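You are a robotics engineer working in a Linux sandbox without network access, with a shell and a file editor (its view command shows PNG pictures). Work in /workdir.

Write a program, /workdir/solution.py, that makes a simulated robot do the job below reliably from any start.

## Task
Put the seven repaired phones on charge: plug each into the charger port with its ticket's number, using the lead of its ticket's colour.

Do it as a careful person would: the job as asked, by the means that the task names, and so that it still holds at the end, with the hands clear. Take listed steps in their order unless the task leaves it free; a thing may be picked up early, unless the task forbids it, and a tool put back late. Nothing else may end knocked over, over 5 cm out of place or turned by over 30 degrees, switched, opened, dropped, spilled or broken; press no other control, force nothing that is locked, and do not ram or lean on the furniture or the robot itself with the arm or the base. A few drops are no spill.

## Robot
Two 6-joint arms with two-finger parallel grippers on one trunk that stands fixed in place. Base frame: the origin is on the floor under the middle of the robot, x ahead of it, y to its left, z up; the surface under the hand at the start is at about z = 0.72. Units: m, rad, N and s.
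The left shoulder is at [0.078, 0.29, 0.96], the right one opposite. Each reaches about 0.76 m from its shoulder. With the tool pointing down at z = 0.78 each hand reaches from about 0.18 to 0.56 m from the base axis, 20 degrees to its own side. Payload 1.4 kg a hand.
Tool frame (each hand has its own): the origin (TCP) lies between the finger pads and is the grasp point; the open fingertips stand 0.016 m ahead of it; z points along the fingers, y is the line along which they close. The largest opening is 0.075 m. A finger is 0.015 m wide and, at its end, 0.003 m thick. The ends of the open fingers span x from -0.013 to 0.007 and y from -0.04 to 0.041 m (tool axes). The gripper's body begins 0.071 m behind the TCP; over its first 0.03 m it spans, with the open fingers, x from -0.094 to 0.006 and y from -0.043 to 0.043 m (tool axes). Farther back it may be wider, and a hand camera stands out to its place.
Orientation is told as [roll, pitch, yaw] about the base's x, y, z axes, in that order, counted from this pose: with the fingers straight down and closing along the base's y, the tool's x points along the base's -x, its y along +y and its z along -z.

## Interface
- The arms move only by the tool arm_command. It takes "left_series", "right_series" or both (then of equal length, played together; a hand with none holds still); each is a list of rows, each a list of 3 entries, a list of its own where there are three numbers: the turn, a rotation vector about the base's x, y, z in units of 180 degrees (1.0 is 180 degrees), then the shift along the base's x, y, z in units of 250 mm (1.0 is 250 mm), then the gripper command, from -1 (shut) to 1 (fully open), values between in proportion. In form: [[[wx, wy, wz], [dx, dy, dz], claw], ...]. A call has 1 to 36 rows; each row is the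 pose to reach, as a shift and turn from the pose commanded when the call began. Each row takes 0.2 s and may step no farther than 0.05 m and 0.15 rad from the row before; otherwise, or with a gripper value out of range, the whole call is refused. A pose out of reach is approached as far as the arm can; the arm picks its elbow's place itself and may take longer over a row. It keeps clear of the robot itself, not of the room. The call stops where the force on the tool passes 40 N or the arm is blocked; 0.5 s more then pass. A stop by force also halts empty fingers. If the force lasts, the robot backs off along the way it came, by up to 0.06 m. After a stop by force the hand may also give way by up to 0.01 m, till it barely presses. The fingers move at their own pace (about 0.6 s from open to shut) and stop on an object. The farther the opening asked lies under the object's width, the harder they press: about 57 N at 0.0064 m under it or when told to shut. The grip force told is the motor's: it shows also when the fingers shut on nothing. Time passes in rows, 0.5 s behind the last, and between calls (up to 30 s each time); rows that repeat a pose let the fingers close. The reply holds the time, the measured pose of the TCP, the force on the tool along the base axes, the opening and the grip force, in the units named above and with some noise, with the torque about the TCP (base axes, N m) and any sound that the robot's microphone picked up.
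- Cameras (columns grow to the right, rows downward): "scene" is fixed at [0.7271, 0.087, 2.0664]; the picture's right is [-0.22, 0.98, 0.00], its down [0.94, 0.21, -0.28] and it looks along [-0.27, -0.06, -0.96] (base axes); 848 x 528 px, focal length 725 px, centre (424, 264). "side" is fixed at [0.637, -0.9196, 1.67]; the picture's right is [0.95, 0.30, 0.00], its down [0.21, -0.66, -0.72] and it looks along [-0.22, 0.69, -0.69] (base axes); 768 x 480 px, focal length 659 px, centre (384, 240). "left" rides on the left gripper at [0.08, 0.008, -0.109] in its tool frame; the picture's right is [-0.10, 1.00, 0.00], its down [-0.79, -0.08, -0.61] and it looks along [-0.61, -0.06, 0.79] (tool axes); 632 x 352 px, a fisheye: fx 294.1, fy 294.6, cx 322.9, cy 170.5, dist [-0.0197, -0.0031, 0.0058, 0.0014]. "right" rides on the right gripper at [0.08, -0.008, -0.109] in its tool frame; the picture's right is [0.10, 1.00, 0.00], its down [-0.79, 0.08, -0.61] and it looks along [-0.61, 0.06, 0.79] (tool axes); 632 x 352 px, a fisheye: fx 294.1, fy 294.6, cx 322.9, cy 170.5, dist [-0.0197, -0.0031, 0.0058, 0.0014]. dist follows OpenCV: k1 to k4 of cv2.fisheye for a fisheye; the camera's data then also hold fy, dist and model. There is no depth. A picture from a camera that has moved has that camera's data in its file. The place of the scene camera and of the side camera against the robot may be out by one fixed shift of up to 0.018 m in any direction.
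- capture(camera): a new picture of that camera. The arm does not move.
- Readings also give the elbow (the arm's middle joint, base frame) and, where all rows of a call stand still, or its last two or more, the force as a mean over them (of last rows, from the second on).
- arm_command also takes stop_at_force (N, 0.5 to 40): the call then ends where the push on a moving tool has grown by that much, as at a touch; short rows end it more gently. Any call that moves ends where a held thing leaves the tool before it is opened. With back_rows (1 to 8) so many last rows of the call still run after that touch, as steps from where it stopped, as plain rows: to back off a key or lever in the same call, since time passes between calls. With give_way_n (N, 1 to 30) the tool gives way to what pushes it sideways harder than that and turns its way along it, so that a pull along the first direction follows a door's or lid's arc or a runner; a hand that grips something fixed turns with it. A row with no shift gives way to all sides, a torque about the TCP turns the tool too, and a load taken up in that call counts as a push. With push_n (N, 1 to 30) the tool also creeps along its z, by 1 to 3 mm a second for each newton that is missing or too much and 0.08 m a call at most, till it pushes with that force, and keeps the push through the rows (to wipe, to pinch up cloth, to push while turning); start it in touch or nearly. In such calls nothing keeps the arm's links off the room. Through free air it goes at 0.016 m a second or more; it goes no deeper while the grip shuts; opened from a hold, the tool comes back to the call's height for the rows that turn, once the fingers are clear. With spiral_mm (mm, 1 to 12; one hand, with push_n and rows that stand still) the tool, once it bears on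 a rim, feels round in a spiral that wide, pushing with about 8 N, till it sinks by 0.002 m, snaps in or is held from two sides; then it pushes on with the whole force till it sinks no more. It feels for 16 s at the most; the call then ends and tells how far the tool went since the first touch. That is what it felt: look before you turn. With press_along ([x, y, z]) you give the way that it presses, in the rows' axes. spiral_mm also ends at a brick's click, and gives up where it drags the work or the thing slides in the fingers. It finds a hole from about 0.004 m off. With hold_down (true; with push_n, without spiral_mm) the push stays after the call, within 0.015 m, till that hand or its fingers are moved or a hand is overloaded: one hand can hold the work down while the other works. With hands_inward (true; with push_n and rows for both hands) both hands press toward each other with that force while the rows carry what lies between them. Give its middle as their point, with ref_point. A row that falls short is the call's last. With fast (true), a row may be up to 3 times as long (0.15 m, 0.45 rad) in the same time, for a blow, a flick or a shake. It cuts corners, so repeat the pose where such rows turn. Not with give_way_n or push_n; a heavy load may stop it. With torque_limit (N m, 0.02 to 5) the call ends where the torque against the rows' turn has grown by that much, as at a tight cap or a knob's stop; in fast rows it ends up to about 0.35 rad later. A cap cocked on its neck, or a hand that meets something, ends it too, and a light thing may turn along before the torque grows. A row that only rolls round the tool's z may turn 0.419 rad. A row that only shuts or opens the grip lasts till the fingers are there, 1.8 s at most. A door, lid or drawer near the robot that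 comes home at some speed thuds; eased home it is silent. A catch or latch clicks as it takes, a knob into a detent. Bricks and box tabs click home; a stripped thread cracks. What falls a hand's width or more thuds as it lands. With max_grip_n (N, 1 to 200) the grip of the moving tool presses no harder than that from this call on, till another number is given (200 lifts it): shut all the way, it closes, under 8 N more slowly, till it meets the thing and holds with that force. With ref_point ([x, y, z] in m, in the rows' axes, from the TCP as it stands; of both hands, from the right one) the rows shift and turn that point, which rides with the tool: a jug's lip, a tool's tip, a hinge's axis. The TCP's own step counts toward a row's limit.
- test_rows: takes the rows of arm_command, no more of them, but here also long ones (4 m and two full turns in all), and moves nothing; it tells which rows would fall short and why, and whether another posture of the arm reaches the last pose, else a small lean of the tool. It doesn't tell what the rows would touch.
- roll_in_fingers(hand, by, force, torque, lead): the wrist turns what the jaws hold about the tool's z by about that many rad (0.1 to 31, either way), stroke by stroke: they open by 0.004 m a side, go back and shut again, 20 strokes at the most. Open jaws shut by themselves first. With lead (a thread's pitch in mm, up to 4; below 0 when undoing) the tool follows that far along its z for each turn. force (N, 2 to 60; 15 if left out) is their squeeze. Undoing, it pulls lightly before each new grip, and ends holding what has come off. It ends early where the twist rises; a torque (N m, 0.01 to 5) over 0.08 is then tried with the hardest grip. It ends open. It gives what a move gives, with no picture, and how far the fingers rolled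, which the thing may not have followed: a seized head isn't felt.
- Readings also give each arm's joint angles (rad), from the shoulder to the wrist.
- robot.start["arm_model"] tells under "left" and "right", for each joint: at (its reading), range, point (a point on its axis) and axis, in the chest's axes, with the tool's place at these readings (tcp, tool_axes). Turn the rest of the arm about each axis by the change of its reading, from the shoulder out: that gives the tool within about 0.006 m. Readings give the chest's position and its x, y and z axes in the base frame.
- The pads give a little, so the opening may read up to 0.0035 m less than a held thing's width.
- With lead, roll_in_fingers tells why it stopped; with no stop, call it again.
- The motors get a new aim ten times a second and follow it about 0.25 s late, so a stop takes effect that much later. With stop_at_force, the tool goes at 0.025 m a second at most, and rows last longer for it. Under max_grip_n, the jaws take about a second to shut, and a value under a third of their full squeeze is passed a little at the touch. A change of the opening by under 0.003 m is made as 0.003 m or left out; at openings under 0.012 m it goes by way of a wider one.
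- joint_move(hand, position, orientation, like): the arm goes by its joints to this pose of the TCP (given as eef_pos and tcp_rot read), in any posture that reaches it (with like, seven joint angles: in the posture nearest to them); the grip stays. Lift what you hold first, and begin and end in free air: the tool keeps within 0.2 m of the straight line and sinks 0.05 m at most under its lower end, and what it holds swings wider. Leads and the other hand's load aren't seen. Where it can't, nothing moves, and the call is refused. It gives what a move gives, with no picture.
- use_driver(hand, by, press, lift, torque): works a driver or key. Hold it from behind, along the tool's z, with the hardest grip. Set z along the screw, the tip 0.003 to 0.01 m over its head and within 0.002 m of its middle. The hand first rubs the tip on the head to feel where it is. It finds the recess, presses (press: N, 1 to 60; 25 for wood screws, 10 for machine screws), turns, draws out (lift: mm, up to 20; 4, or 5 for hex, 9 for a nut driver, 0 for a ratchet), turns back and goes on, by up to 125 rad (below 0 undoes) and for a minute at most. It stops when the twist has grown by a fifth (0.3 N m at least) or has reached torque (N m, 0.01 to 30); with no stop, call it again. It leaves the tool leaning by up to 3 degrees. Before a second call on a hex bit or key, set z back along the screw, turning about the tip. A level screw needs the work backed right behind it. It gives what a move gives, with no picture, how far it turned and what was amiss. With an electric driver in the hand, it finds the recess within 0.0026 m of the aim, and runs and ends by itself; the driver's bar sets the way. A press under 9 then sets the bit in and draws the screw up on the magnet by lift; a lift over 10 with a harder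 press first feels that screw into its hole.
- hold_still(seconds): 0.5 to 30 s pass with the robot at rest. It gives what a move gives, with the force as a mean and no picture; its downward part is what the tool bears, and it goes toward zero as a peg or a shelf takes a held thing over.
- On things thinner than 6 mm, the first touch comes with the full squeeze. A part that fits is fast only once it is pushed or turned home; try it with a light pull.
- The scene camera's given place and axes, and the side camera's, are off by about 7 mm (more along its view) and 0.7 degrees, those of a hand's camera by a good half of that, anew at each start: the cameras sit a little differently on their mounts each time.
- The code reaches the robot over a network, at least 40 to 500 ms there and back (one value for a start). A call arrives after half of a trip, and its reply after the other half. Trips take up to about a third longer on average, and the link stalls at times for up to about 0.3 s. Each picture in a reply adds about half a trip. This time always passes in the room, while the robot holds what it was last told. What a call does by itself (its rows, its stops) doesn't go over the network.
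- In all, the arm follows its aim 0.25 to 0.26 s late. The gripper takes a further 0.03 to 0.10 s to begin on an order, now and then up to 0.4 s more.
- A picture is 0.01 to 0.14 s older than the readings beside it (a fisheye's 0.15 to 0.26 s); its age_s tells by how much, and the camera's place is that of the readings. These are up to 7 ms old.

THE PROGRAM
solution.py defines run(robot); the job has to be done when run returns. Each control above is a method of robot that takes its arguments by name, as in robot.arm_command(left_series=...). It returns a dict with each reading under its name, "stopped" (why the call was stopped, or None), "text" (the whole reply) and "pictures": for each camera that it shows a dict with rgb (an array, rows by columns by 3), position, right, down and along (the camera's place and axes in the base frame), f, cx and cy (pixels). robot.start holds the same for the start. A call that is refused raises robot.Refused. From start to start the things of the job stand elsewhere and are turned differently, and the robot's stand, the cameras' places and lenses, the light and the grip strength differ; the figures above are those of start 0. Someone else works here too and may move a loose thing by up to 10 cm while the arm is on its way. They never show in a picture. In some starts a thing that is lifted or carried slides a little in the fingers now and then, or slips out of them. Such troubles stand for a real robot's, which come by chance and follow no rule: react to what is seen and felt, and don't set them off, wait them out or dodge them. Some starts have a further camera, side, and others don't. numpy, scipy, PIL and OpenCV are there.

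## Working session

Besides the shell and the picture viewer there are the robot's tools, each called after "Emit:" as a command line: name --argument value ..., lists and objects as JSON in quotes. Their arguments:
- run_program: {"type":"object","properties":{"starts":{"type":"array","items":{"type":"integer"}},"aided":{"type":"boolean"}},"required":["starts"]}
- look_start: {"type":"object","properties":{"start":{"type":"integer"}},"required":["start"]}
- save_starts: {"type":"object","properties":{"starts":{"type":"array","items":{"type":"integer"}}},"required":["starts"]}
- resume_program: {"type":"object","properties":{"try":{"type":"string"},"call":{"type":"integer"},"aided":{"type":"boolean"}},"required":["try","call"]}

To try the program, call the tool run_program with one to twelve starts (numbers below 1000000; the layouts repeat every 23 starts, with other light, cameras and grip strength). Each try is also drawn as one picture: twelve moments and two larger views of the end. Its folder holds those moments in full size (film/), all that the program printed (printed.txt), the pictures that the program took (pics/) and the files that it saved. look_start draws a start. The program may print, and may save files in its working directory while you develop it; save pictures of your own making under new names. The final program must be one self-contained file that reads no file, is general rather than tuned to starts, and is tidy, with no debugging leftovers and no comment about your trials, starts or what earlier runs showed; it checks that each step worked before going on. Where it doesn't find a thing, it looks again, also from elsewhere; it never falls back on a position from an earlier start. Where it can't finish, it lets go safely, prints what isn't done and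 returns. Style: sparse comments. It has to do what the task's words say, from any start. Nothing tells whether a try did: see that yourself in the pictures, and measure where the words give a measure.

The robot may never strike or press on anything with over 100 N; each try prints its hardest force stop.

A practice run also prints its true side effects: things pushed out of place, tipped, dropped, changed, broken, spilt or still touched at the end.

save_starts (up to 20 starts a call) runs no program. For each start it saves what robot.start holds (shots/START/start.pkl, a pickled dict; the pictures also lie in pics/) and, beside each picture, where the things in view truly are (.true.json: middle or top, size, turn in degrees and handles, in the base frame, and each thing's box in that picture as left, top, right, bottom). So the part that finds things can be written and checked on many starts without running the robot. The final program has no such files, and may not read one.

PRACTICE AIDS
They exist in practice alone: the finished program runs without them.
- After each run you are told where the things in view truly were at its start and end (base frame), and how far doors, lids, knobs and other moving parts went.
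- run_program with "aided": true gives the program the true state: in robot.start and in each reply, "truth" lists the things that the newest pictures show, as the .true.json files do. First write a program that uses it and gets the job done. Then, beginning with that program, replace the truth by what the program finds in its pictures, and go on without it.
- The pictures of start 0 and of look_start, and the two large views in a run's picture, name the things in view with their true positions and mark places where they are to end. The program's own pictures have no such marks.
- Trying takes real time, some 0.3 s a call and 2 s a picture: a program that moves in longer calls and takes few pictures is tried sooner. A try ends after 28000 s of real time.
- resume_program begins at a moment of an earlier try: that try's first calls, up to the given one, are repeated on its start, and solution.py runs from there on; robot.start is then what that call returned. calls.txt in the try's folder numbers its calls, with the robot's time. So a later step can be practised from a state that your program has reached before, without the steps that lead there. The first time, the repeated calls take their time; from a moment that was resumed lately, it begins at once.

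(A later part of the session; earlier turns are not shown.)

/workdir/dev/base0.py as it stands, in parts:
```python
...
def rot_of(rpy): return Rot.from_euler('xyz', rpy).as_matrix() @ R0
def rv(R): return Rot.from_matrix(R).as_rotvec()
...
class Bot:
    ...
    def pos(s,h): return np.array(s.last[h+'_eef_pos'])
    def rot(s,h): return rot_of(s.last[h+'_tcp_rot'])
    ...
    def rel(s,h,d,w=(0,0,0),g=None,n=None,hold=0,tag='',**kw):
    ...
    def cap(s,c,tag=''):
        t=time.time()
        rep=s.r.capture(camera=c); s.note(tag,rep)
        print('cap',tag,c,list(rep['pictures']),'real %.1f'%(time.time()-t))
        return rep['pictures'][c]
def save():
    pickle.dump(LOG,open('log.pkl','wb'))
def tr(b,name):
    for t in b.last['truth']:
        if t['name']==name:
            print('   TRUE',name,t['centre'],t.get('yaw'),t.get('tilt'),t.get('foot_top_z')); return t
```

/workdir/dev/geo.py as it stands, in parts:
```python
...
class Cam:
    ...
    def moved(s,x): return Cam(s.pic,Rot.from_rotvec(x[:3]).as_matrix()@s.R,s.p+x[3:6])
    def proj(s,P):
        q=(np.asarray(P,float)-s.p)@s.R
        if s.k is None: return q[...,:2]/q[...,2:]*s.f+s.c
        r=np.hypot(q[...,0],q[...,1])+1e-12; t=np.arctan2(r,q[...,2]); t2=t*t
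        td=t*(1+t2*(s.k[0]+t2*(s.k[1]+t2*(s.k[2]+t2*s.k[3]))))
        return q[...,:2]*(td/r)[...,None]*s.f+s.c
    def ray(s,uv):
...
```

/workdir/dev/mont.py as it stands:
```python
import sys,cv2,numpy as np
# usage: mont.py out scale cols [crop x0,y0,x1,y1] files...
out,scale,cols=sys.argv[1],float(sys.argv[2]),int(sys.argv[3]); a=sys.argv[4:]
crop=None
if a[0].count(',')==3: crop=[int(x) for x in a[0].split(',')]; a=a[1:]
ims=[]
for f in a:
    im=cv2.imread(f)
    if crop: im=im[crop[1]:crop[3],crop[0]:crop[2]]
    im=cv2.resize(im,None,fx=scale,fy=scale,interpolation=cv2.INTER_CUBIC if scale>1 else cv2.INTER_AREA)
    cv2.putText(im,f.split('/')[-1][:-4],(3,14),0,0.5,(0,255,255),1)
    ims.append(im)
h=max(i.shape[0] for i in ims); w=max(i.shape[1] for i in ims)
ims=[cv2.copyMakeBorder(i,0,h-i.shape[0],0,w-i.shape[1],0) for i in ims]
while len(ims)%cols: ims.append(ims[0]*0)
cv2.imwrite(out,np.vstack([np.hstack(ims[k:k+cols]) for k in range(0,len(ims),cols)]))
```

View /workdir/v/a.png

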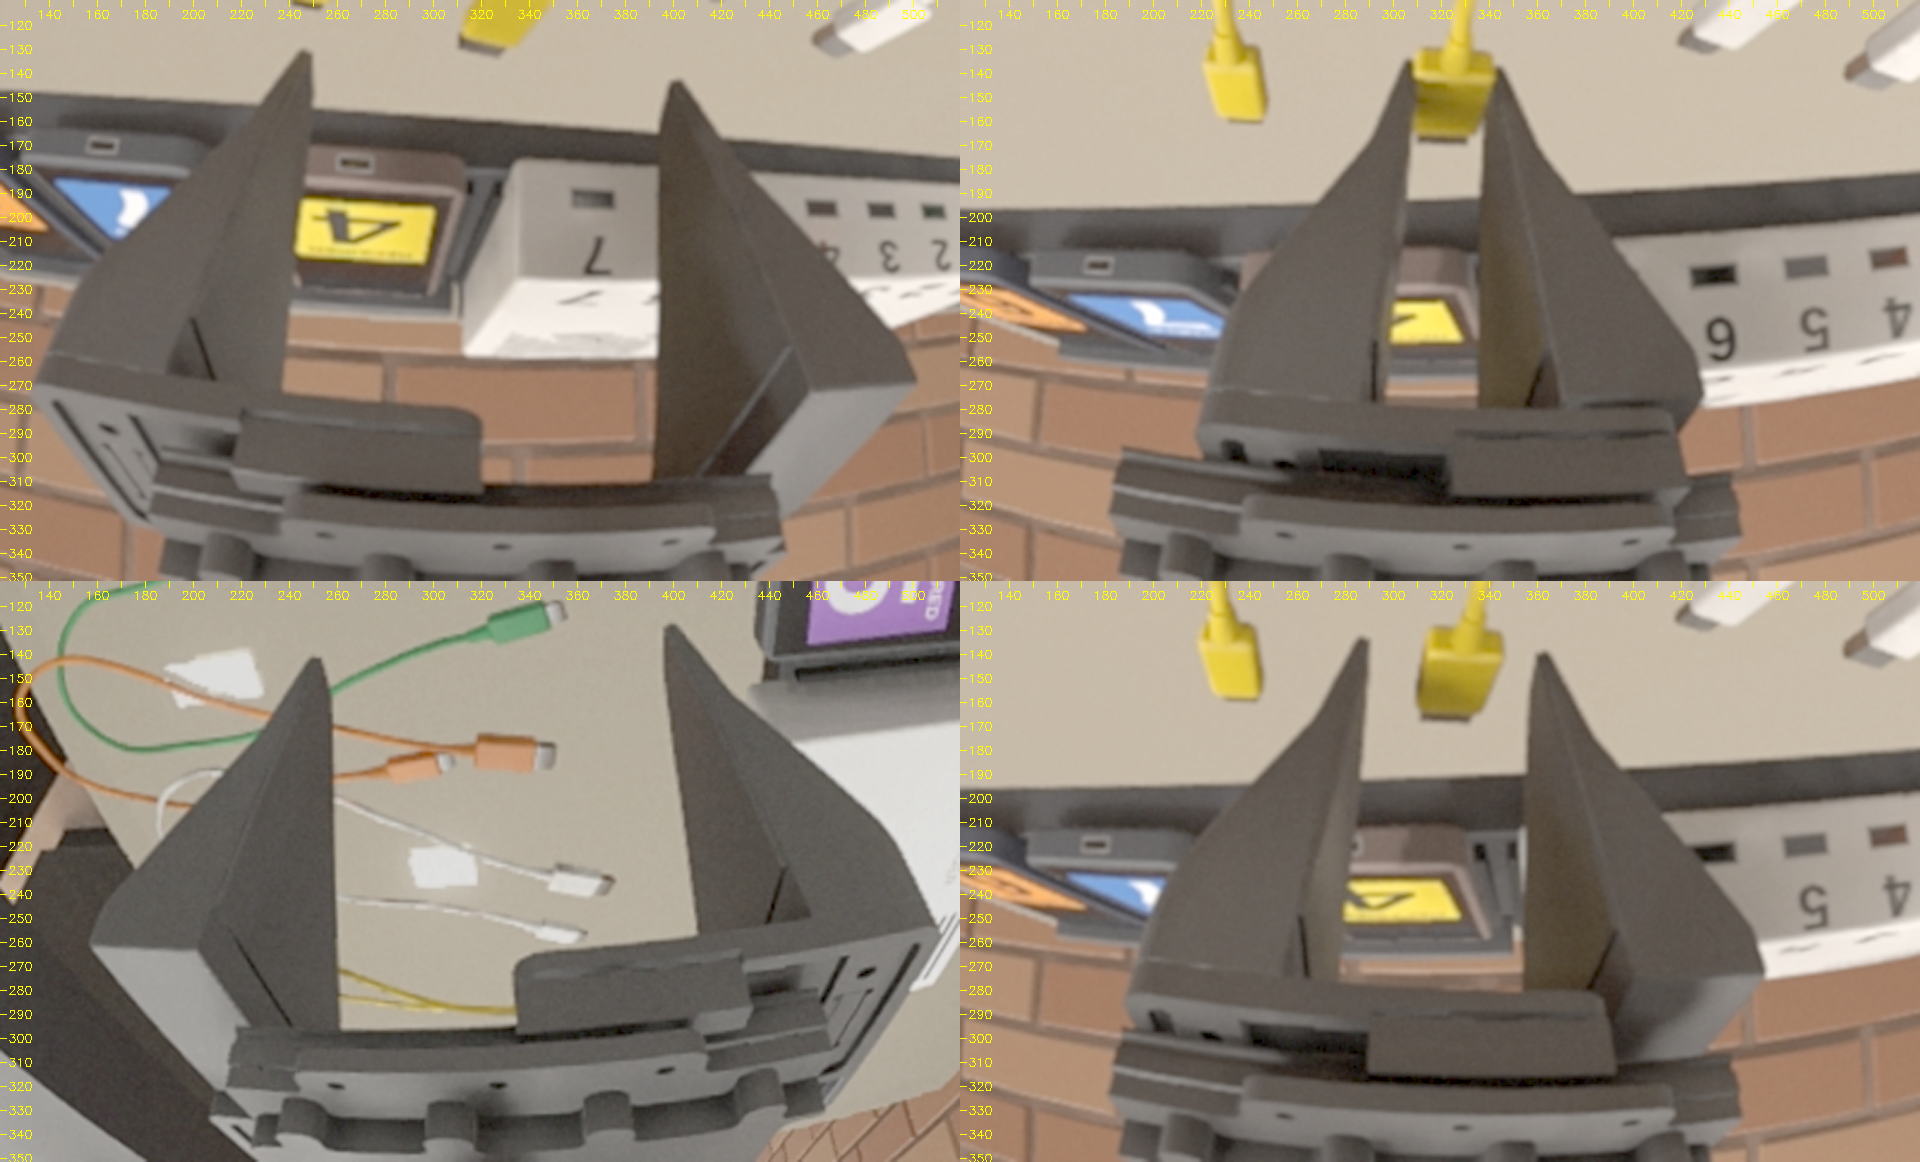

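View /workdir/v/b.png

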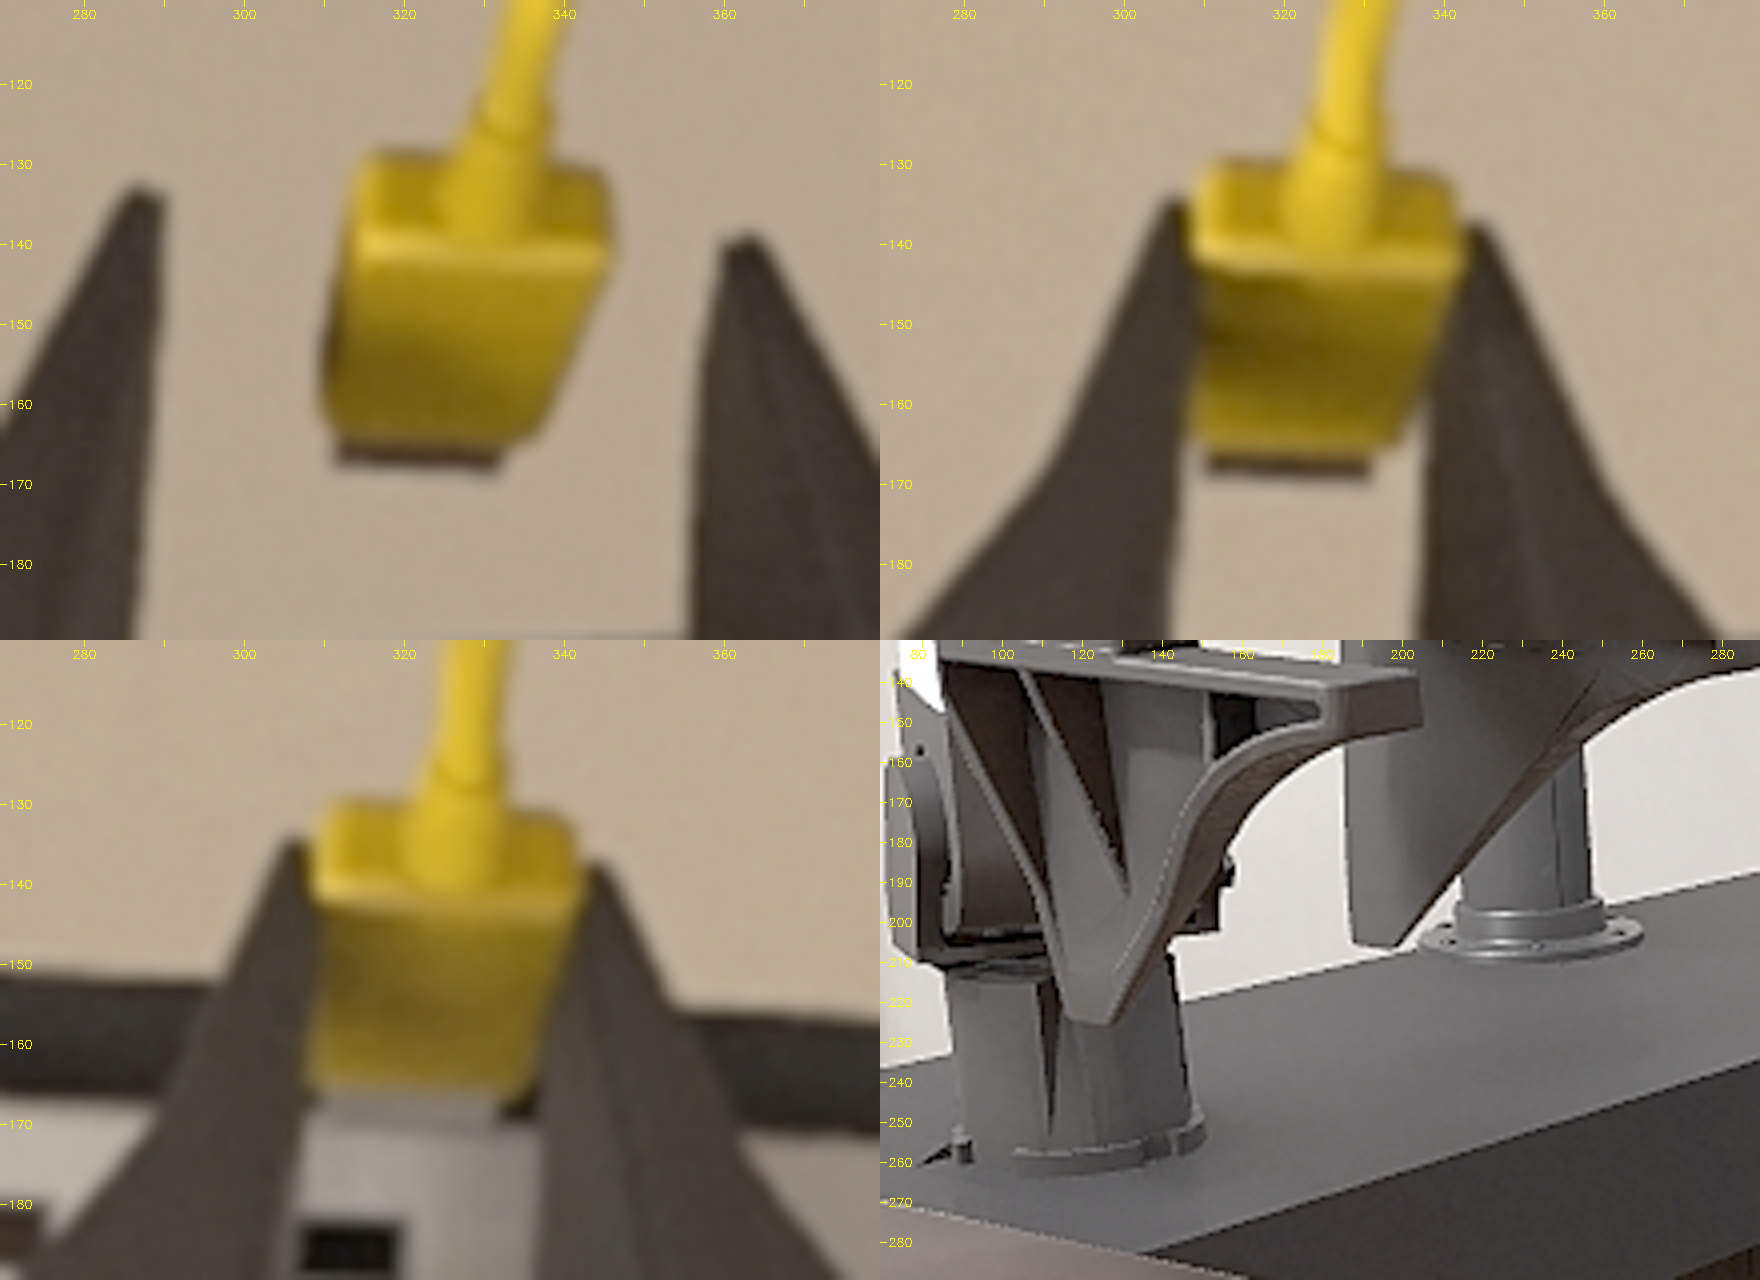

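```bash
cd /workdir; cat > dev/t2.py <<'EOF'
import sys; sys.path.insert(0,'dev')
from geo import *
np.set_printoptions(precision=4,suppress=True,linewidth=150)
R0=np.diag([-1.,1,-1])
for h in ['left','right']:
    A=[]
    for i in range(23):
        s=pickle.load(open(f'shots/{i}/start.pkl','rb')); c=Cam(s['pictures'][h])
        R=Rot.from_euler('xyz',s[h+'_tcp_rot']).as_matrix()@R0
        A.append(np.r_[R.T@(c.p-s[h+'_eef_pos']),(R.T@c.R).ravel()])
    print(h,np.mean(A,0),np.std(A,0))
    if h=='right': M=np.mean(A,0)
cam=Cam(s['pictures']['right'],M[3:].reshape(3,3),M[:3])
def tri(uvs,ws,side):
    f=lambda P:(cam.proj(np.array([P+[0,side*w/2,0] for w in ws]))-uvs).ravel()
    r=least_squares(f,[0,0,0.]); return r.x*1000,np.std(r.fun)
def px(X,Y,col,row): return [120+(X-960*col+.5)/2.4-.5,110+(Y-581*row+.5)/2.4-.5]
ws=[.075,.0155,.0339]
print('tipL',tri(np.array([px(311,52,0,0),px(1413,61,1,0),px(1368,640,1,1)]),ws,-1))
print('tipR',tri(np.array([px(671,82,0,0),px(1496,69,1,0),px(1538,654,1,1)]),ws,1))
print('baseL',tri(np.array([px(38,388,0,0),px(1198,435,1,0),px(1128,995,1,1)]),ws,-1))
print('baseR',tri(np.array([px(916,380,0,0),px(1704,395,1,0),px(1764,972,1,1)]),ws,1))
print('slotL',tri(np.array([px(193,320,0,0),px(1375,345,1,0),px(1301,917,1,1)]),ws,-1))
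# inner front edge on the plane y=+-w/2
def ony(uv,y):
    d=cam.ray(uv); return (cam.p+d*(y-cam.p[1])/d[1])*1000
for X,Y in [(311,52),(313,90),(305,150),(293,250),(281,390)]: print('L',ony(px(X,Y,0,0),-.0375))
for X,Y in [(671,82),(663,120),(658,200),(656,350),(654,470)]: print('R',ony(px(X,Y,0,0),.0375))
print(cam.proj([[.006,-.0375,.016],[.006,.0375,.016]]))
EOF
python3 dev/t2.py
```

```text
left [ 0.0801  0.0079 -0.1095 -0.0972 -0.7868 -0.6095  0.9953 -0.0767 -0.0597  0.0002 -0.6125  0.7905] [0.0003 0.0003 0.0002 0.0009 0.0009 0.0012 0.0001 0.0011 0.001  0.0011 0.0012 0.0009]
right [ 0.0801 -0.0076 -0.109   0.0975 -0.7868 -0.6095  0.9952  0.0771  0.0596  0.0001 -0.6124  0.7905] [0.0008 0.0009 0.0003 0.0011 0.0007 0.0009 0.0001 0.0011 0.0008 0.0009 0.0009 0.0007]
tipL (array([ 4.8525,  0.2707, 15.8411]), np.float64(0.19450419448259143))
tipR (array([ 4.1319,  2.1508, 16.9905]), np.float64(0.13451519526682476))
baseL (array([  2.0203, -23.2409, -68.7225]), np.float64(1.2572916530672016))
baseR (array([  6.6998,  25.5914, -62.5166]), np.float64(0.3669349444416927))
slotL (array([  6.1963,  -2.0772, -55.554 ]), np.float64(0.48737350348992514))
L [  4.0652 -37.5     17.0352]
L [ -5.6641 -37.5     17.2233]
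L [-13.8443 -37.5      6.4344]
L [-26.2451 -37.5    -11.1722]
L [-43.3139 -37.5    -34.7104]
R [ 7.6835 37.5    11.1498]
R [-0.833 37.5    9.501]
R [-13.6552  37.5     -1.457 ]
R [-31.5907  37.5    -27.1255]
R [-43.7334  37.5    -48.568 ]
[[248.7211 129.0848]
 [396.5294 141.5052]]
```

```bash
cd /workdir; cat > dev/trk.py <<'EOF'
import sys; sys.path.insert(0,'dev')
from geo import *
np.set_printoptions(precision=4,suppress=True,linewidth=170)
R0=np.diag([-1.,1,-1])
M0=dict(pitch=.028,pz=.0324,pw=.0066,ph=.0027,cw=.107,cz0=.0207,cz1=.0584,cd=.147,rx=.0138,ry0=-.3655,ry1=.4475,
  tx0=.0167,tx1=.0789,tw=.0257,tz=.0313,y0=.1567,y1=.1567,sp=.082,qx=-.001,qz=.0257,qw=.0047,qh=.0018)
def segs(m):
    S=[]
    X,Y,Z=np.eye(3)
    def add(a,b,bright,n,tag): S.append((np.array(a,float),np.array(b,float),np.array(bright,float),n,tag))
    def rect(c,u,v,sign,nu,nv,tag):
        c=np.array(c)
        for s in (1,-1):
            add(c+s*v-u,c+s*v+u,-s*sign*v/np.linalg.norm(v),nu,tag); add(c+s*u-v,c+s*u+v,-s*sign*u/np.linalg.norm(u),nv,tag)
    for k in range(7): rect([0,(3-k)*m['pitch'],m['pz']],Y*m['pw'],Z*m['ph'],-1,3,1,'port')
    cw=m['cw']
    add([0,-cw,m['cz0']],[0,cw,m['cz0']],Z,24,'cb')
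    for s in (1,-1):
        add([0,s*cw,m['cz0']],[0,s*cw,m['cz1']],-s*Y,5,'cs%d'%s)
        add([0,s*cw,m['cz1']],[m['cd'],s*cw,m['cz1']],-s*Y,8,'ct%d'%s)
    add([m['cd'],-cw,m['cz1']],[m['cd'],cw,m['cz1']],-X,12,'cback')
    add([m['rx'],m['ry0'],0],[m['rx'],m['ry1'],0],-X,60,'base')
    for i in range(7):
        y=m['y0']+(3-i)*m['sp'] if i<4 else -m['y1']-(i-4)*m['sp']
        rect([(m['tx0']+m['tx1'])/2,y,m['tz']],Y*m['tw'],X*(m['tx1']-m['tx0'])/2,1,6,6,'t%d'%i)
        rect([m['qx'],y,m['qz']],Y*m['qw'],Z*m['qh'],-1,3,1,'q%d'%i)
    return S
def points(m):
    P,T,B,G=[],[],[],[]
    for a,b,br,n,tag in segs(m):
        for t in (np.arange(n)+1)/(n+1):
            P.append(a+t*(b-a)); T.append((b-a)/np.linalg.norm(b-a)); B.append(br); G.append(tag)
    return np.array(P),np.array(T),np.array(B),np.array(G)
MOUNT={h:(np.array([.080,s*.0078,-.1092]),np.array([[-s*.0974,-.7868,-.6095],[.9952,-s*.0769,-s*.0596],[0,-.6124,.7905]])) for h,s in (('left',1),('right',-1))}
def finger_mask(pic,h,w):
    c=Cam(pic,MOUNT[h][1],MOUNT[h][0]); m=np.zeros(pic['rgb'].shape[:2],np.uint8)
    F=np.array([(6,0,17),(6,3,17),(-6,0,17),(6,25,-50),(6,26,-70),(-50,0,-45),(6,0,-70)])/1000
    for s in (1,-1):
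        uv=c.proj((F+[0,w/2,0])*[1,s,1]); cv2.fillConvexPoly(m,cv2.convexHull(uv.astype(np.int32)),1)
    m=cv2.dilate(m,np.ones((9,9),np.uint8)); m[275:,130:510]=1
    yy,xx=np.mgrid[:m.shape[0],:m.shape[1]]; m[np.hypot(xx-pic['cx'],yy-pic['cy'])>308]=1
    m[:2]=m[-2:]=1; m[:,:2]=m[:,-2:]=1
    return m>0
def samp(im,uv):
    uv=uv.astype(np.float32); return cv2.remap(im,uv[...,0].reshape(len(uv),-1),uv[...,1].reshape(len(uv),-1),cv2.INTER_LINEAR,borderMode=cv2.BORDER_REPLICATE).reshape(uv.shape[:-1])
def visible(cam,P,G,mask,m=M0):
    uv=cam.proj(P); ok=samp(mask.astype(np.float32),uv)<.01
    d=cam.p-P; lo=np.array([0,-m['cw'],m['cz0']])+.0005; hi=np.array([m['cd'],m['cw'],m['cz1']])-.0005
    t0=(lo-P)/d; t1=(hi-P)/d; tn=np.minimum(t0,t1).max(1); tf=np.maximum(t0,t1).min(1)
    ok&=~((tn<tf)&(tf>0))
    ok&=~((G=='cs1')&(cam.p[1]>m['cw']))&~((G=='cs-1')&(cam.p[1]<-m['cw']))&~((G=='ct1')&(cam.p[1]>m['cw']))&~((G=='ct-1')&(cam.p[1]<-m['cw']))
    ok&=~((G=='base')&(d[:,2]*(m['rx'])>-d[:,0]*.017))
    dist=np.linalg.norm(d,axis=1); face=-d[:,0]/dist
    q=np.char.startswith(G,'q'); ok&=~(q&(face/dist<3.3))
    ok&=~((G=='port')&(face/dist<1.7))
    return ok
def normals(cam,P,T,B):
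    uv=cam.proj(P); t=cam.proj(P+1e-4*T)-uv; b=cam.proj(P+1e-4*B)-uv
    n=np.c_[-t[:,1],t[:,0]]; n/=np.linalg.norm(n,axis=1,keepdims=True); n*=np.sign((n*b).sum(1))[:,None]
    return uv,n
def search(gray,uv,n,r):
    s=np.arange(-r-1,r+1.01,.5); prof=samp(gray,uv[:,None]+s[None,:,None]*n[:,None])
    g=(prof[:,4:]-prof[:,:-4]); s=s[2:-2]
    k=np.argmax((g*np.exp(-.5*(s/r)**2))[:,1:-1],1)+1; i=np.arange(len(uv))
    for _ in range(2): k=np.clip(k+(g[i,k+1]>g[i,k])*1-(g[i,k-1]>g[i,k])*1,1,len(s)-2)
    a,b,c=g[i,k-1],g[i,k],g[i,k+1]; off=s[k]+.25*(a-c)/np.minimum(a-2*b+c,-1e-6)
    w=np.clip((b/(prof[i,k+2]+25)-.08)/.3,0,1)*((b>=a)&(b>=c))
    return uv+off.clip(-r,r)[:,None]*n,w
def track(cam0,mask,m=M0,sig=(.05,.05,.05,.01,.01,.01),wide=14):
    gray=cv2.GaussianBlur(cam0.rgb.max(2).astype(np.float32),(0,0),.6)
    P,T,B,G=points(m); x=np.zeros(6); sig=np.array(sig)
    if wide:
        ok=visible(cam0,P,G,mask); uv,n=normals(cam0,P[ok],T[ok],B[ok])
        lg=cv2.GaussianBlur(np.log(gray+25),(0,0),2); gx=cv2.Sobel(lg,-1,1,0)/8; gy=cv2.Sobel(lg,-1,0,1)/8
        mg=np.hypot(gx,gy)+.05; gx*=~mask/mg; gy*=~mask/mg
        a=np.arange(-wide,wide+1,2)/294.; W=np.array(np.meshgrid(a,a,a[::2],indexing='ij')).reshape(3,-1).T
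        J=np.array([(cam0.moved(np.r_[cam0.R[:,k]*1e-4,0,0,0]).proj(P[ok])-uv)/1e-4 for k in range(3)])
        U=uv+np.einsum('wk,knd->wnd',W,J); sc=(samp(gx,U)*n[:,0]+samp(gy,U)*n[:,1]).sum(1)
        x[:3]=cam0.R@W[sc.argmax()]
    for r in (7,5,4,3,2,2):
        cam=cam0.moved(x); ok=visible(cam,P,G,mask); uv,n=normals(cam,P[ok],T[ok],B[ok]); e,w=search(gray,uv,n,r)
        J=np.array([((cam0.moved(x+1e-5*d).proj(P[ok])-uv)*n).sum(1)/1e-5 for d in np.eye(6)]).T
        res=((e-uv)*n).sum(1); dx=np.zeros(6)
        for _ in range(6):
            k=w/(1+((res-J@dx)/(r/4))**2)**2/1.0
            H=J.T@(J*k[:,None])+np.diag(1/sig**2); dx=np.linalg.solve(H,J.T@(k*res)-x/sig**2)
        x+=dx
    res=res-J@dx
    return cam0.moved(x),x,dict(ok=ok,e=e,n=n,w=w,res=res,k=k,H=H,G=G[ok])
def draw(cam,info,sc=2):
    im=cv2.resize(cam.rgb[:,:,::-1],None,fx=sc,fy=sc,interpolation=cv2.INTER_CUBIC); im=(255*(im/255.)**.7).astype(np.uint8)
    for e,r,w,n in zip(info['e'],info['res'],info['w'],info['n']):
        u=e-r*n; good=w>.2 and abs(r)<.8
        cv2.circle(im,tuple(((u+.5)*sc-.5).round().astype(int)),1,(0,255,0) if good else (0,0,255),-1)
    return im
def frames(run):
    last=None; out=[]
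    for tag,r in pickle.load(open(run+'/log.pkl','rb')):
        if 'left_eef_pos' in r: last=r
        for c,p in r.get('pictures',{}).items():
            if c in('left','right'): out.append((tag,c,p,last,r.get('truth')))
    return out
def inrack(pic,rack):
    c=Cam(pic); R=Rot.from_rotvec([0,0,rack[2]]).as_matrix()
    return Cam(pic,R.T@c.R,R.T@(c.p-[rack[0],rack[1],.72]))
if __name__=='__main__':
    F=frames('runs/003_start0')+frames('runs/004_start0'); ims=[]
    for tag,h,pic,rd,_ in F:
        c0=inrack(pic,(.4967,-.0587,-.03)); mask=finger_mask(pic,h,rd[h+'_gripper_width'])
        cam,x,info=track(c0,mask)
        good=(info['w']>.2)&(abs(info['res'])<.8)
        print(tag,h,np.degrees(x[:3]).round(2),(x[3:]*1000).round(1),good.sum(),len(good),np.std(info['res'][good]).round(2),(np.sqrt(np.diag(np.linalg.inv(info['H'])))*[57,57,57,1e3,1e3,1e3]).round(2))
        ims.append(draw(cam,info,1.5)[60:420])
    cv2.imwrite('v/a.png',np.vstack([np.hstack(ims[k:k+2]) for k in (0,2,4,6,12)]))
EOF
python3 dev/trk.py
```

```text
a right [2.39 0.21 0.69] [5.4 2.7 2.2] 298 327 0.31 [0.05 0.22 0.07 0.57 0.49 0.82]
b right [ 2.33 -0.17  0.76] [3.6 0.9 0.7] 227 273 0.35 [0.04 0.19 0.09 0.33 0.41 0.65]
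c right [ 2.35 -0.25  0.74] [3.2 0.5 0.3] 232 278 0.35 [0.05 0.19 0.09 0.31 0.41 0.6 ]
d right [ 1.91 -1.99  0.81] [-1.7 -0.9 -0.4] 193 218 0.36 [0.06 0.18 0.1  0.36 0.5  0.59]
e right [ 1.47 -2.66  0.88] [-4.9 -2.6 -0.7] 129 151 0.31 [0.12 0.23 0.18 0.7  0.75 0.75]
f right [ 2.15 -0.79  0.45] [0.5 2.4 3.3] 222 266 0.32 [0.05 0.24 0.12 0.49 0.67 0.96]
g left [ 0.26 -3.4  -2.26] [0.5 9.7 2.2] 72 117 0.37 [0.25 0.67 0.24 2.51 1.4  4.27]
pre right [ 2.3  -0.73  0.71] [-0.3  1.9  3.2] 174 197 0.36 [0.07 0.25 0.16 0.49 0.88 0.95]
down right [ 2.36 -1.32  0.91] [-0.3  1.1  1. ] 148 184 0.35 [0.06 0.2  0.19 0.49 0.96 0.76]
shut right [ 2.3  -1.18  0.83] [-0.9  1.5  1.7] 163 190 0.37 [0.06 0.22 0.18 0.56 0.88 0.84]
up right [ 2.3  -0.75  0.64] [-0.7  1.7  2.9] 187 208 0.35 [0.07 0.25 0.14 0.49 0.82 0.96]
air right [2.34 0.53 0.35] [5.5 4.3 3.5] 273 315 0.27 [0.05 0.24 0.1  0.55 0.68 1.1 ]
side1 left [ 0.68 -1.46 -2.7 ] [10.7  0.2  1.9] 34 47 0.36 [0.86 0.8  0.85 2.83 4.97 3.8 ]
side2 left [ 0.91 -1.6  -2.43] [ 9.8 -0.5  1.6] 28 46 0.32 [1.04 0.86 1.06 3.58 5.95 3.93]
port right [ 2.36 -0.14  0.69] [3.4 1.9 0.4] 226 272 0.35 [0.05 0.22 0.11 0.36 0.57 0.81]
```

View /workdir/v/a.png

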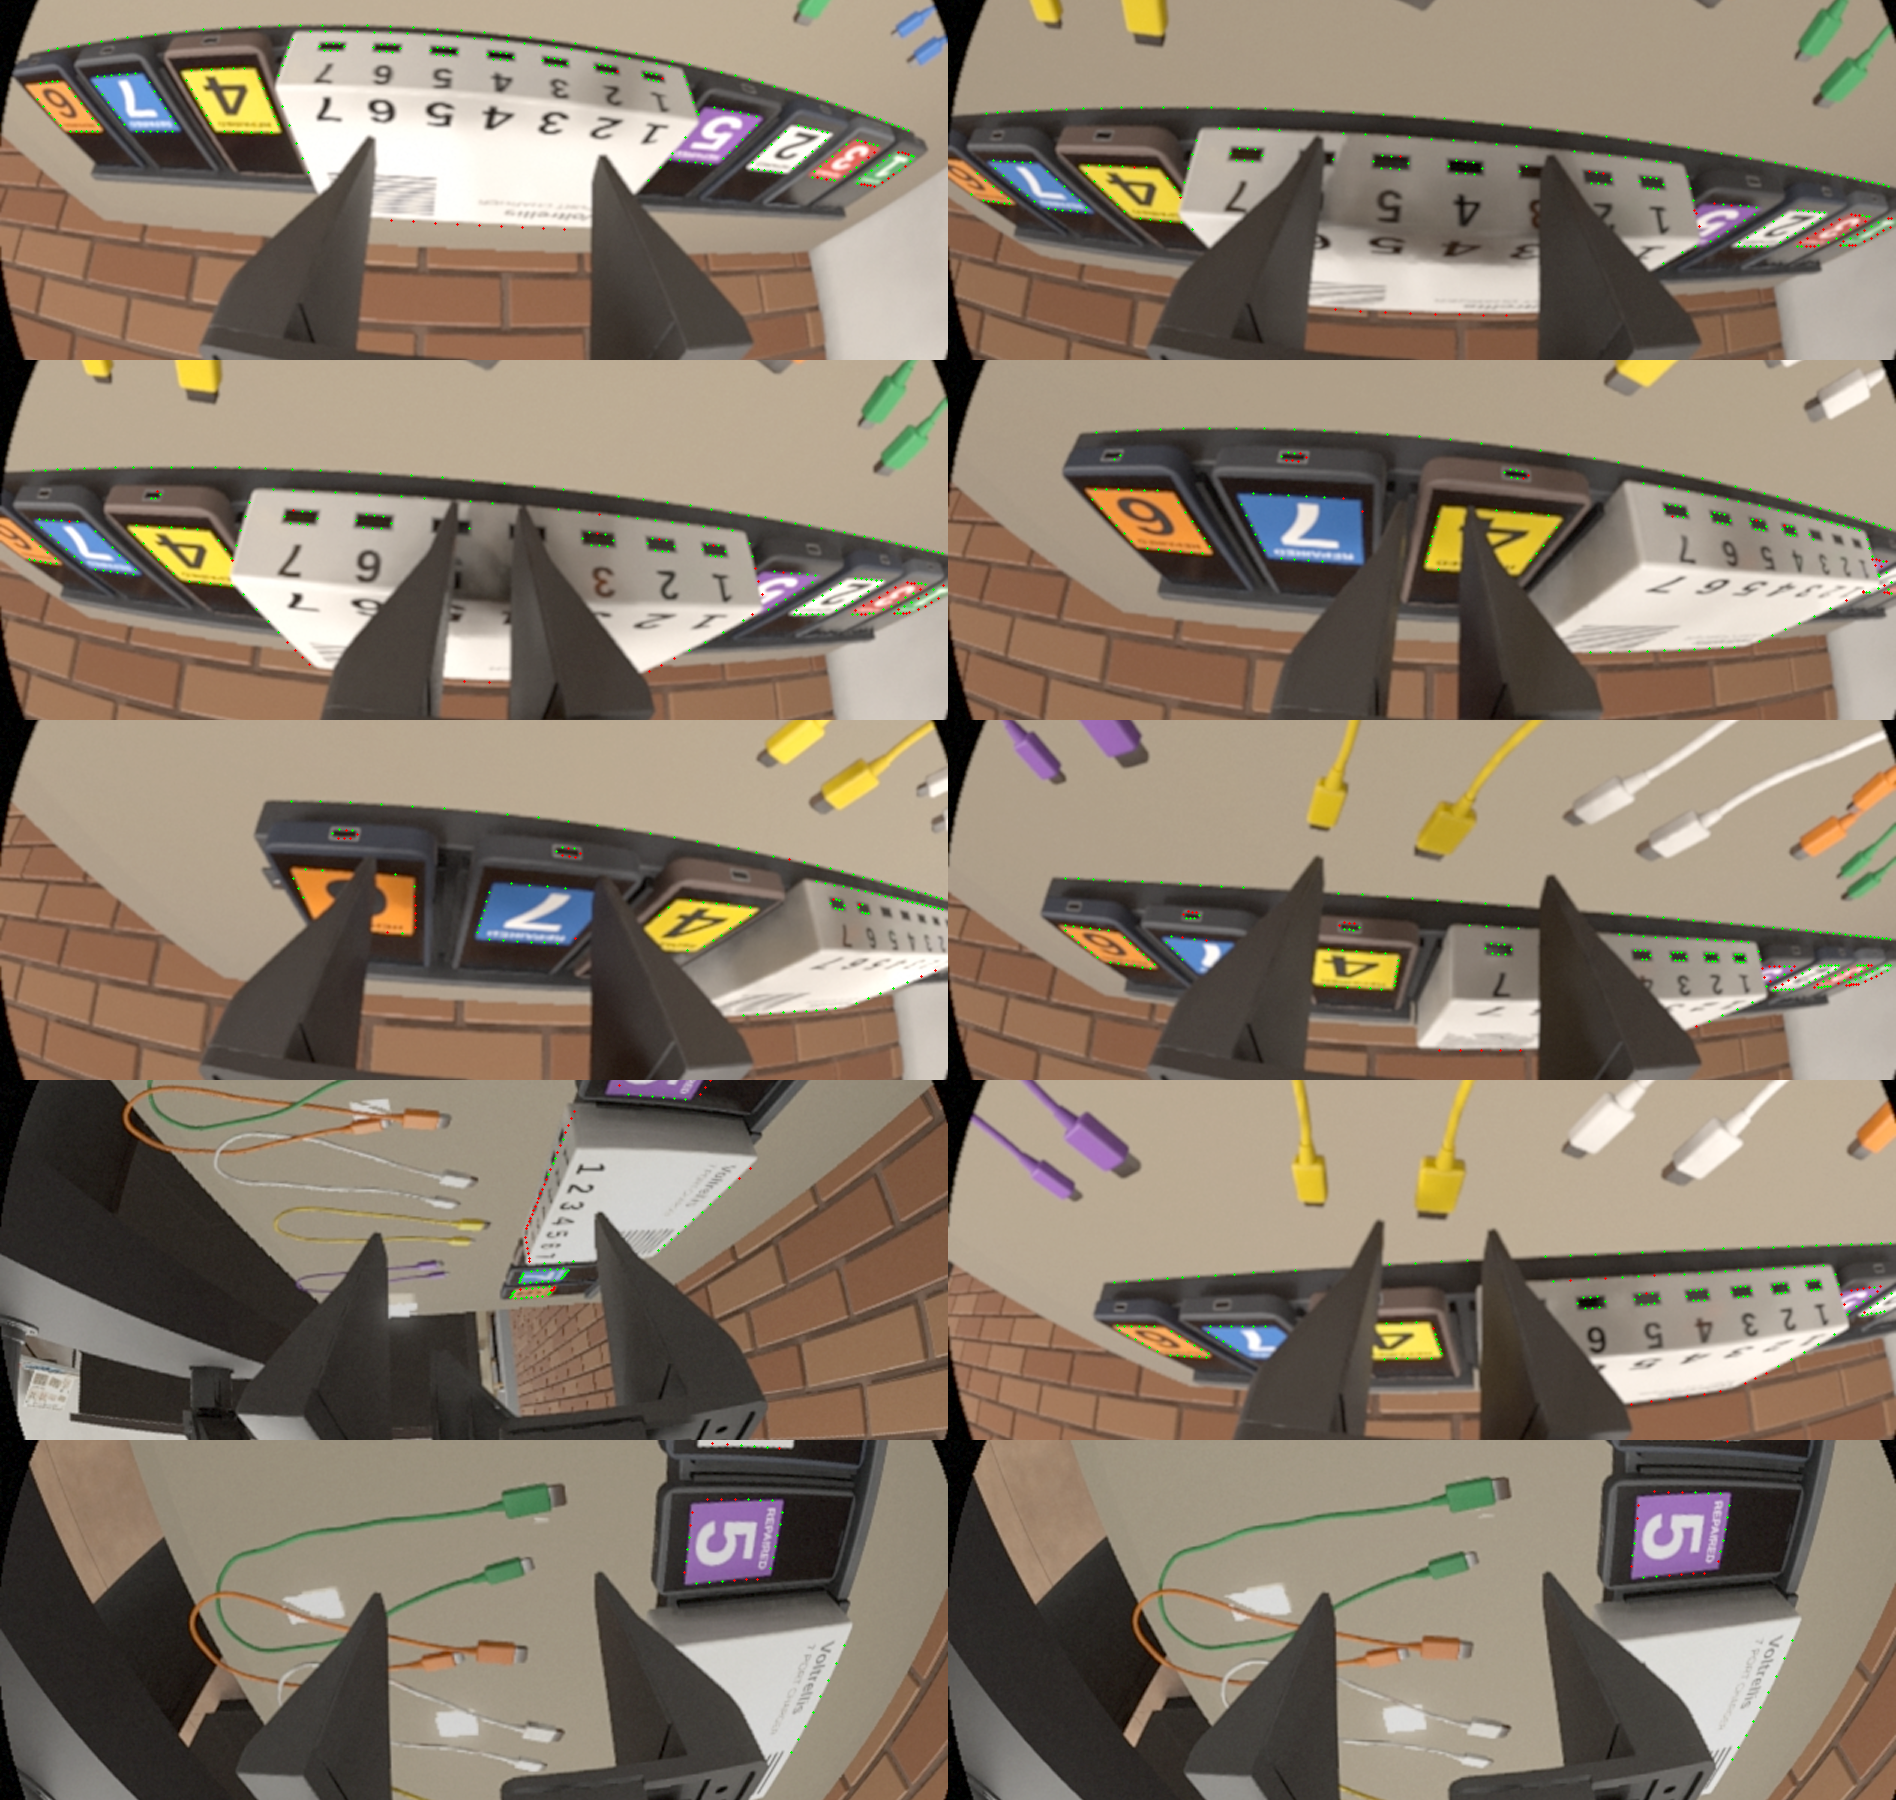

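```bash
cd /workdir; cat > dev/t3.py <<'EOF'
from trk import *
F={t:(h,p,r) for t,h,p,r,_ in frames('runs/004_start0')}
def cam(t):
    h,pic,rd=F[t]; return track(inrack(pic,(.4967,-.0587,-.03)),finger_mask(pic,h,rd[h+'_gripper_width']))[0]
a=cam('shut'); b=cam('port')
P=np.array([a.onz(np.array([322.3,165.3]),.008),a.onz(np.array([325.5,141.5]),.008),a.onz(np.array([320.6,169.5]),.00625),a.onz(np.array([326,130.3]),.0)])
print(P*1000, np.linalg.norm(P[0]-P[1]))
Q=(P-a.p)@a.R@b.R.T+b.p; print(Q*1000)
print(a.p,b.p)
for c in (a,b):
    Rt=c.R@MOUNT['right'][1].T; print(np.degrees(Rot.from_matrix(Rt@R0).as_euler('xyz')), c.p-Rt@MOUNT['right'][0]+Rt@[.005,0,.016])
EOF
python3 dev/t3.py
```

```text
[[ -43.3746 -123.867     8.    ]
 [ -67.0665 -119.7057    8.    ]
 [ -35.0057 -125.7798    6.25  ]
 [ -64.5324 -119.7017    0.    ]] 0.024054530933812428
[[-29.3325   5.1474  32.9646]
 [-53.3669   4.2174  33.2872]
 [-20.7725   5.039   31.1006]
 [-50.9976   4.737   25.2536]]
[-0.1824 -0.108   0.0805] [-0.1676 -0.0085  0.1073]
[  2.5793 -25.747  -12.4691] [-0.0607 -0.1212  0.0007]
[  2.426  -24.9838  -0.2247] [-0.0469  0.0041  0.0259]
```

```bash
cd /workdir; cat dev/base0.py > solution.py; cat >> solution.py <<'EOF'
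def brief(r): print('\n'.join(l for l in r['text'].split('\n') if not l.startswith(('left','chest','right_j','right_el','right j'))))
def run(robot):
    b=Bot(robot); b.g['right']=-1
    try:
        r=b.rel('right',[0.010,-0.004,0.002]); b.cap('right','s1'); tr(b,'wide yellow plug')
        r=b.rel('right',[0,0,0],hold=2,push_n=25,spiral_mm=5,press_along=[1,-0.03,0]); brief(r); b.cap('right','s2'); tr(b,'wide yellow plug')
        b.cap('side')
        r=b.rel('right',[-0.004,0,0],hold=2); brief(r); b.cap('right','s3'); tr(b,'wide yellow plug')
        r=b.rel('right',[0,0,0],g=-0.35,hold=2); brief(r); b.cap('right','s4'); tr(b,'wide yellow plug')
        r=b.rel('right',[-0.02,0,0.04]); b.cap('right','s5'); tr(b,'wide yellow plug')
    finally:
        save()
EOF
tail -4 runs/004_start0/calls.txt
```

```text
19 25.2 s arm_command
20 26.2 s arm_command
21 26.4 s capture
22 26.7 s capture
```

Emit:
resume_program --try "runs/004_start0" --call 20 --aided true

```text
start 0: the program ran to its end; ended at 51 s after 11 calls; force stops 0; side effects: none; picture: runs/005_start0/film.png
truly, at the start (base frame, m): green lead middle [0.288, 0.076, 0.723]; wide green plug middle [0.422, 0.114, 0.724], turned -84.0 degrees; narrow green plug middle [0.404, 0.071, 0.723], turned -79.0 degrees; red lead middle [0.22, 0.374, 0.722]; wide red plug middle [0.358, 0.35, 0.724], turned -112.0 degrees; narrow red plug middle [0.318, 0.309, 0.724], turned -98.0 degrees; white lead middle [0.3, -0.048, 0.723]; wide white plug middle [0.419, -0.081, 0.724], turned -115.0 degrees; narrow white plug middle [0.407, -0.126, 0.723], turned -119.0 degrees; purple lead middle [0.265, -0.359, 0.722]; wide purple plug middle [0.383, -0.308, 0.724], turned -77.0 degrees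; narrow purple plug middle [0.394, -0.355, 0.723], turned -77.0 degrees; yellow lead middle [0.309, -0.175, 0.722]; wide yellow plug middle [0.438, -0.183, 0.724], turned -104.0 degrees; narrow yellow plug middle [0.426, -0.229, 0.723], turned -104.0 degrees; blue lead middle [0.286, 0.268, 0.723]
truly, at the end (base frame, m): green lead middle [0.288, 0.076, 0.723]; wide green plug middle [0.422, 0.114, 0.724], turned -84.0 degrees; narrow green plug middle [0.404, 0.071, 0.723], turned -79.0 degrees; red lead middle [0.22, 0.374, 0.722]; wide red plug middle [0.358, 0.35, 0.724], turned -112.0 degrees; narrow red plug middle [0.318, 0.309, 0.724], turned -98.0 degrees; white lead middle [0.3, -0.048, 0.723]; wide white plug middle [0.419, -0.081, 0.724], turned -115.0 degrees; narrow white plug middle [0.407, -0.126, 0.723], turned -119.0 degrees; purple lead middle [0.265, -0.359, 0.722]; wide purple plug middle [0.383, -0.308, 0.724], turned -77.0 degrees; narrow purple plug middle [0.394, -0.355, 0.723], turned -77.0 degrees; yellow lead middle [0.325, -0.127, 0.724]; wide yellow plug middle [0.468, -0.057, 0.724], turned -80.0 degrees; narrow yellow plug middle [0.426, -0.229, 0.723], turned -107.0 degrees; blue lead middle [0.286, 0.268, 0.723]
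 right d [ 0.01  -0.004  0.002] -> [0.4571, -0.0632, 0.7645] [0.003, -0.442, -0.031] F [-2.9, -1.2, 0.7] w 0.0147 None [] t 27.1 real 1.4
cap s1 right ['right'] real 2.3
   TRUE wide yellow plug [0.464, -0.061, 0.753] -90.0 90 [0.748, 0.757]
 right d [0. 0. 0.] -> [0.4701, -0.0636, 0.7722] [-0.07, -0.188, 0.035] F [-13.8, -2.0, 3.4] w 0.0147 None [] t 45.4 real 27.8
clock: 45.4
right_eef_pos: [0.4701, -0.0636, 0.7722]
right_tcp_rot: [-0.07, -0.188, 0.035]
right_ft_force: [-13.8, -2.0, 3.4]
right_mean force: [-12.92, -3.36, 5.26]
right_wrist_torque: [-0.03, -0.03, -0.04]
right_gripper_width: 0.0147
right_grip_force: 57.7
the right tool went since the first touch: [0.0041, 0.0006, 0.0056]
cap s2 right ['right'] real 1.5
   TRUE wide yellow plug [0.47, -0.062, 0.756] -86.0 76 [0.746, 0.766]
cap  side ['side'] real 1.1
 right d [-0.004  0.     0.   ] -> [0.4698, -0.0636, 0.7724] [-0.068, -0.192, 0.035] F [-4.3, 3.0, 5.1] w 0.0147 None [] t 47.3 real 1.6
clock: 47.3
right_eef_pos: [0.4698, -0.0636, 0.7724]
right_tcp_rot: [-0.068, -0.192, 0.035]
right_ft_force: [-4.3, 3.0, 5.1]
right_mean force: [-3.49, 2.56, 4.38]
right_wrist_torque: [-0.08, 0.09, -0.04]
right_gripper_width: 0.0147
right_grip_force: 57.2
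cap s3 right ['right'] real 1.2
   TRUE wide yellow plug [0.47, -0.062, 0.756] -86.0 76 [0.746, 0.766]
 right d [0. 0. 0.] -> [0.4751, -0.0622, 0.7721] [-0.062, -0.22, 0.026] F [-8.3, 1.3, 4.0] w 0.0246 None [] t 49.2 real 2.2
clock: 49.2
right_eef_pos: [0.4751, -0.0622, 0.7721]
right_tcp_rot: [-0.062, -0.22, 0.026]
right_ft_force: [-8.3, 1.3, 4.0]
right_mean force: [-7.34, 0.85, 4.18]
right_wrist_torque: [-0.1, -0.18, -0.09]
right_gripper_width: 0.0246
right_grip_force: 0.2
cap s4 right ['right'] real 1.2
   TRUE wide yellow plug [0.468, -0.057, 0.724] -80.0 88 [0.72, 0.729]
 right d [-0.02  0.    0.04] -> [0.5053, -0.0533, 0.8208] [-0.005, -0.403, -0.015] F [-0.4, 0.1, -0.6] w 0.0246 None [] t 50.6 real 1.5
cap s5 right ['right'] real 1.3
   TRUE wide yellow plug [0.468, -0.057, 0.724] -80.0 89 [0.72, 0.729]
```

```bash
cd /workdir; R=runs/005_start0/pics; ls $R; python3 dev/mont.py v/a.png 3 3 230,90,430,240 $(ls $R/*right.png | grep -v 000_ )
cat > dev/kin.py <<'EOF'
class Kin:
    def __init__(s,model,chest):
        j=[0,1,3,4,5,6]
        s.at=np.array(model['at'])[j]; s.rng=np.array(model['range'])[j]
        s.pt=np.array(model['point'])[j]+chest; s.ax=np.array(model['axis'])[j]; s.ax/=np.linalg.norm(s.ax,axis=1,keepdims=True)
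        s.tcp=np.array(model['tcp'])+chest; u,_,v=np.linalg.svd(np.array(model['tool_axes']).T); s.R=u@v
    def fk(s,q):
        R=np.eye(3); t=np.zeros(3); A=[]; O=[]
        for a,o,Q in zip(s.ax,s.pt,Rot.from_rotvec(s.ax*(q-s.at)[:,None]).as_matrix()):
            A.append(R@a); O.append(R@o+t); t=t+R@(o-Q@o); R=R@Q
        p=R@s.tcp+t; A=np.array(A)
        return p,R@s.R,np.c_[np.cross(A,p-np.array(O)),A].T
    def ik(s,p,R,q):
        for _ in range(30):
            a,B,J=s.fk(q); e=np.r_[p-a,rv(R@B.T)]
            if np.abs(e).max()<1e-5: break
            d=np.linalg.solve(J.T@J+1e-5*np.eye(6),J.T@e); q=q+d*min(1,.5/np.abs(d).max())
        return q
def joints(b,h): return np.array(b.last[h+'_joint angles'])[[0,1,3,4,5,6]]
EOF
cat dev/base0.py dev/kin.py > solution.py; python3 - <<'EOF'
import pickle
s=pickle.load(open('/workdir/shots/0/start.pkl','rb'))
open('/workdir/dev/am0.py','w').write('AM='+repr(s['arm_model'])+'\n')
EOF
cat dev/am0.py >> solution.py; cat >> solution.py <<'EOF'
def run(robot):
    b=Bot(robot); b.g['right']=-1; h='right'
    print('arm_model' in robot.start)
    K=Kin(AM[h],np.array([0,0,.9602]))
    loc=b.rot(h).T@np.array([.032,.0006,-.0135])
    tip=lambda: b.pos(h)+b.rot(h)@loc
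    port=tip()+[.0195,-.0056,.0034]
    Rg=rot_of([-.003-.04,-.433,-.028])
    def put(t,n=4,tol=.0004):
        for i in range(n):
            e=t-tip()
            if i and np.abs(e[1:]).max()<tol: break
            w=rv(Rg@b.rot(h).T)*(1 if i==0 else 0)
            b.rel(h,e-np.cross(w,b.rot(h)@loc),w)
    try:
        for k,(dy,dz) in enumerate([(0,0),(.002,0),(0,.002),(0,-.002),(-.002,0)]):
            put(port+[-.009,dy,dz],2); put(port+[-.003,dy,dz])
            print('## at',np.round((tip()-port)*1000,1)); b.cap(h,'at%d'%k)
            for j in range(3):
                b.rel(h,[.005,0,.0]); print('## in',np.round((tip()-port)*1000,1),joints(b,h),b.last['right_wrist_torque'])
            b.cap(h,'in%d'%k); tr(b,'wide yellow plug')
            b.rel(h,[-.022,0,0],n=3)
    finally:
        save()
EOF
```

```text
027_right.json
027_right.png
030_right.json
030_right.png
031_side.json
031_side.png
033_right.json
033_right.png
035_right.json
035_right.png
038_right.json
038_right.png
```

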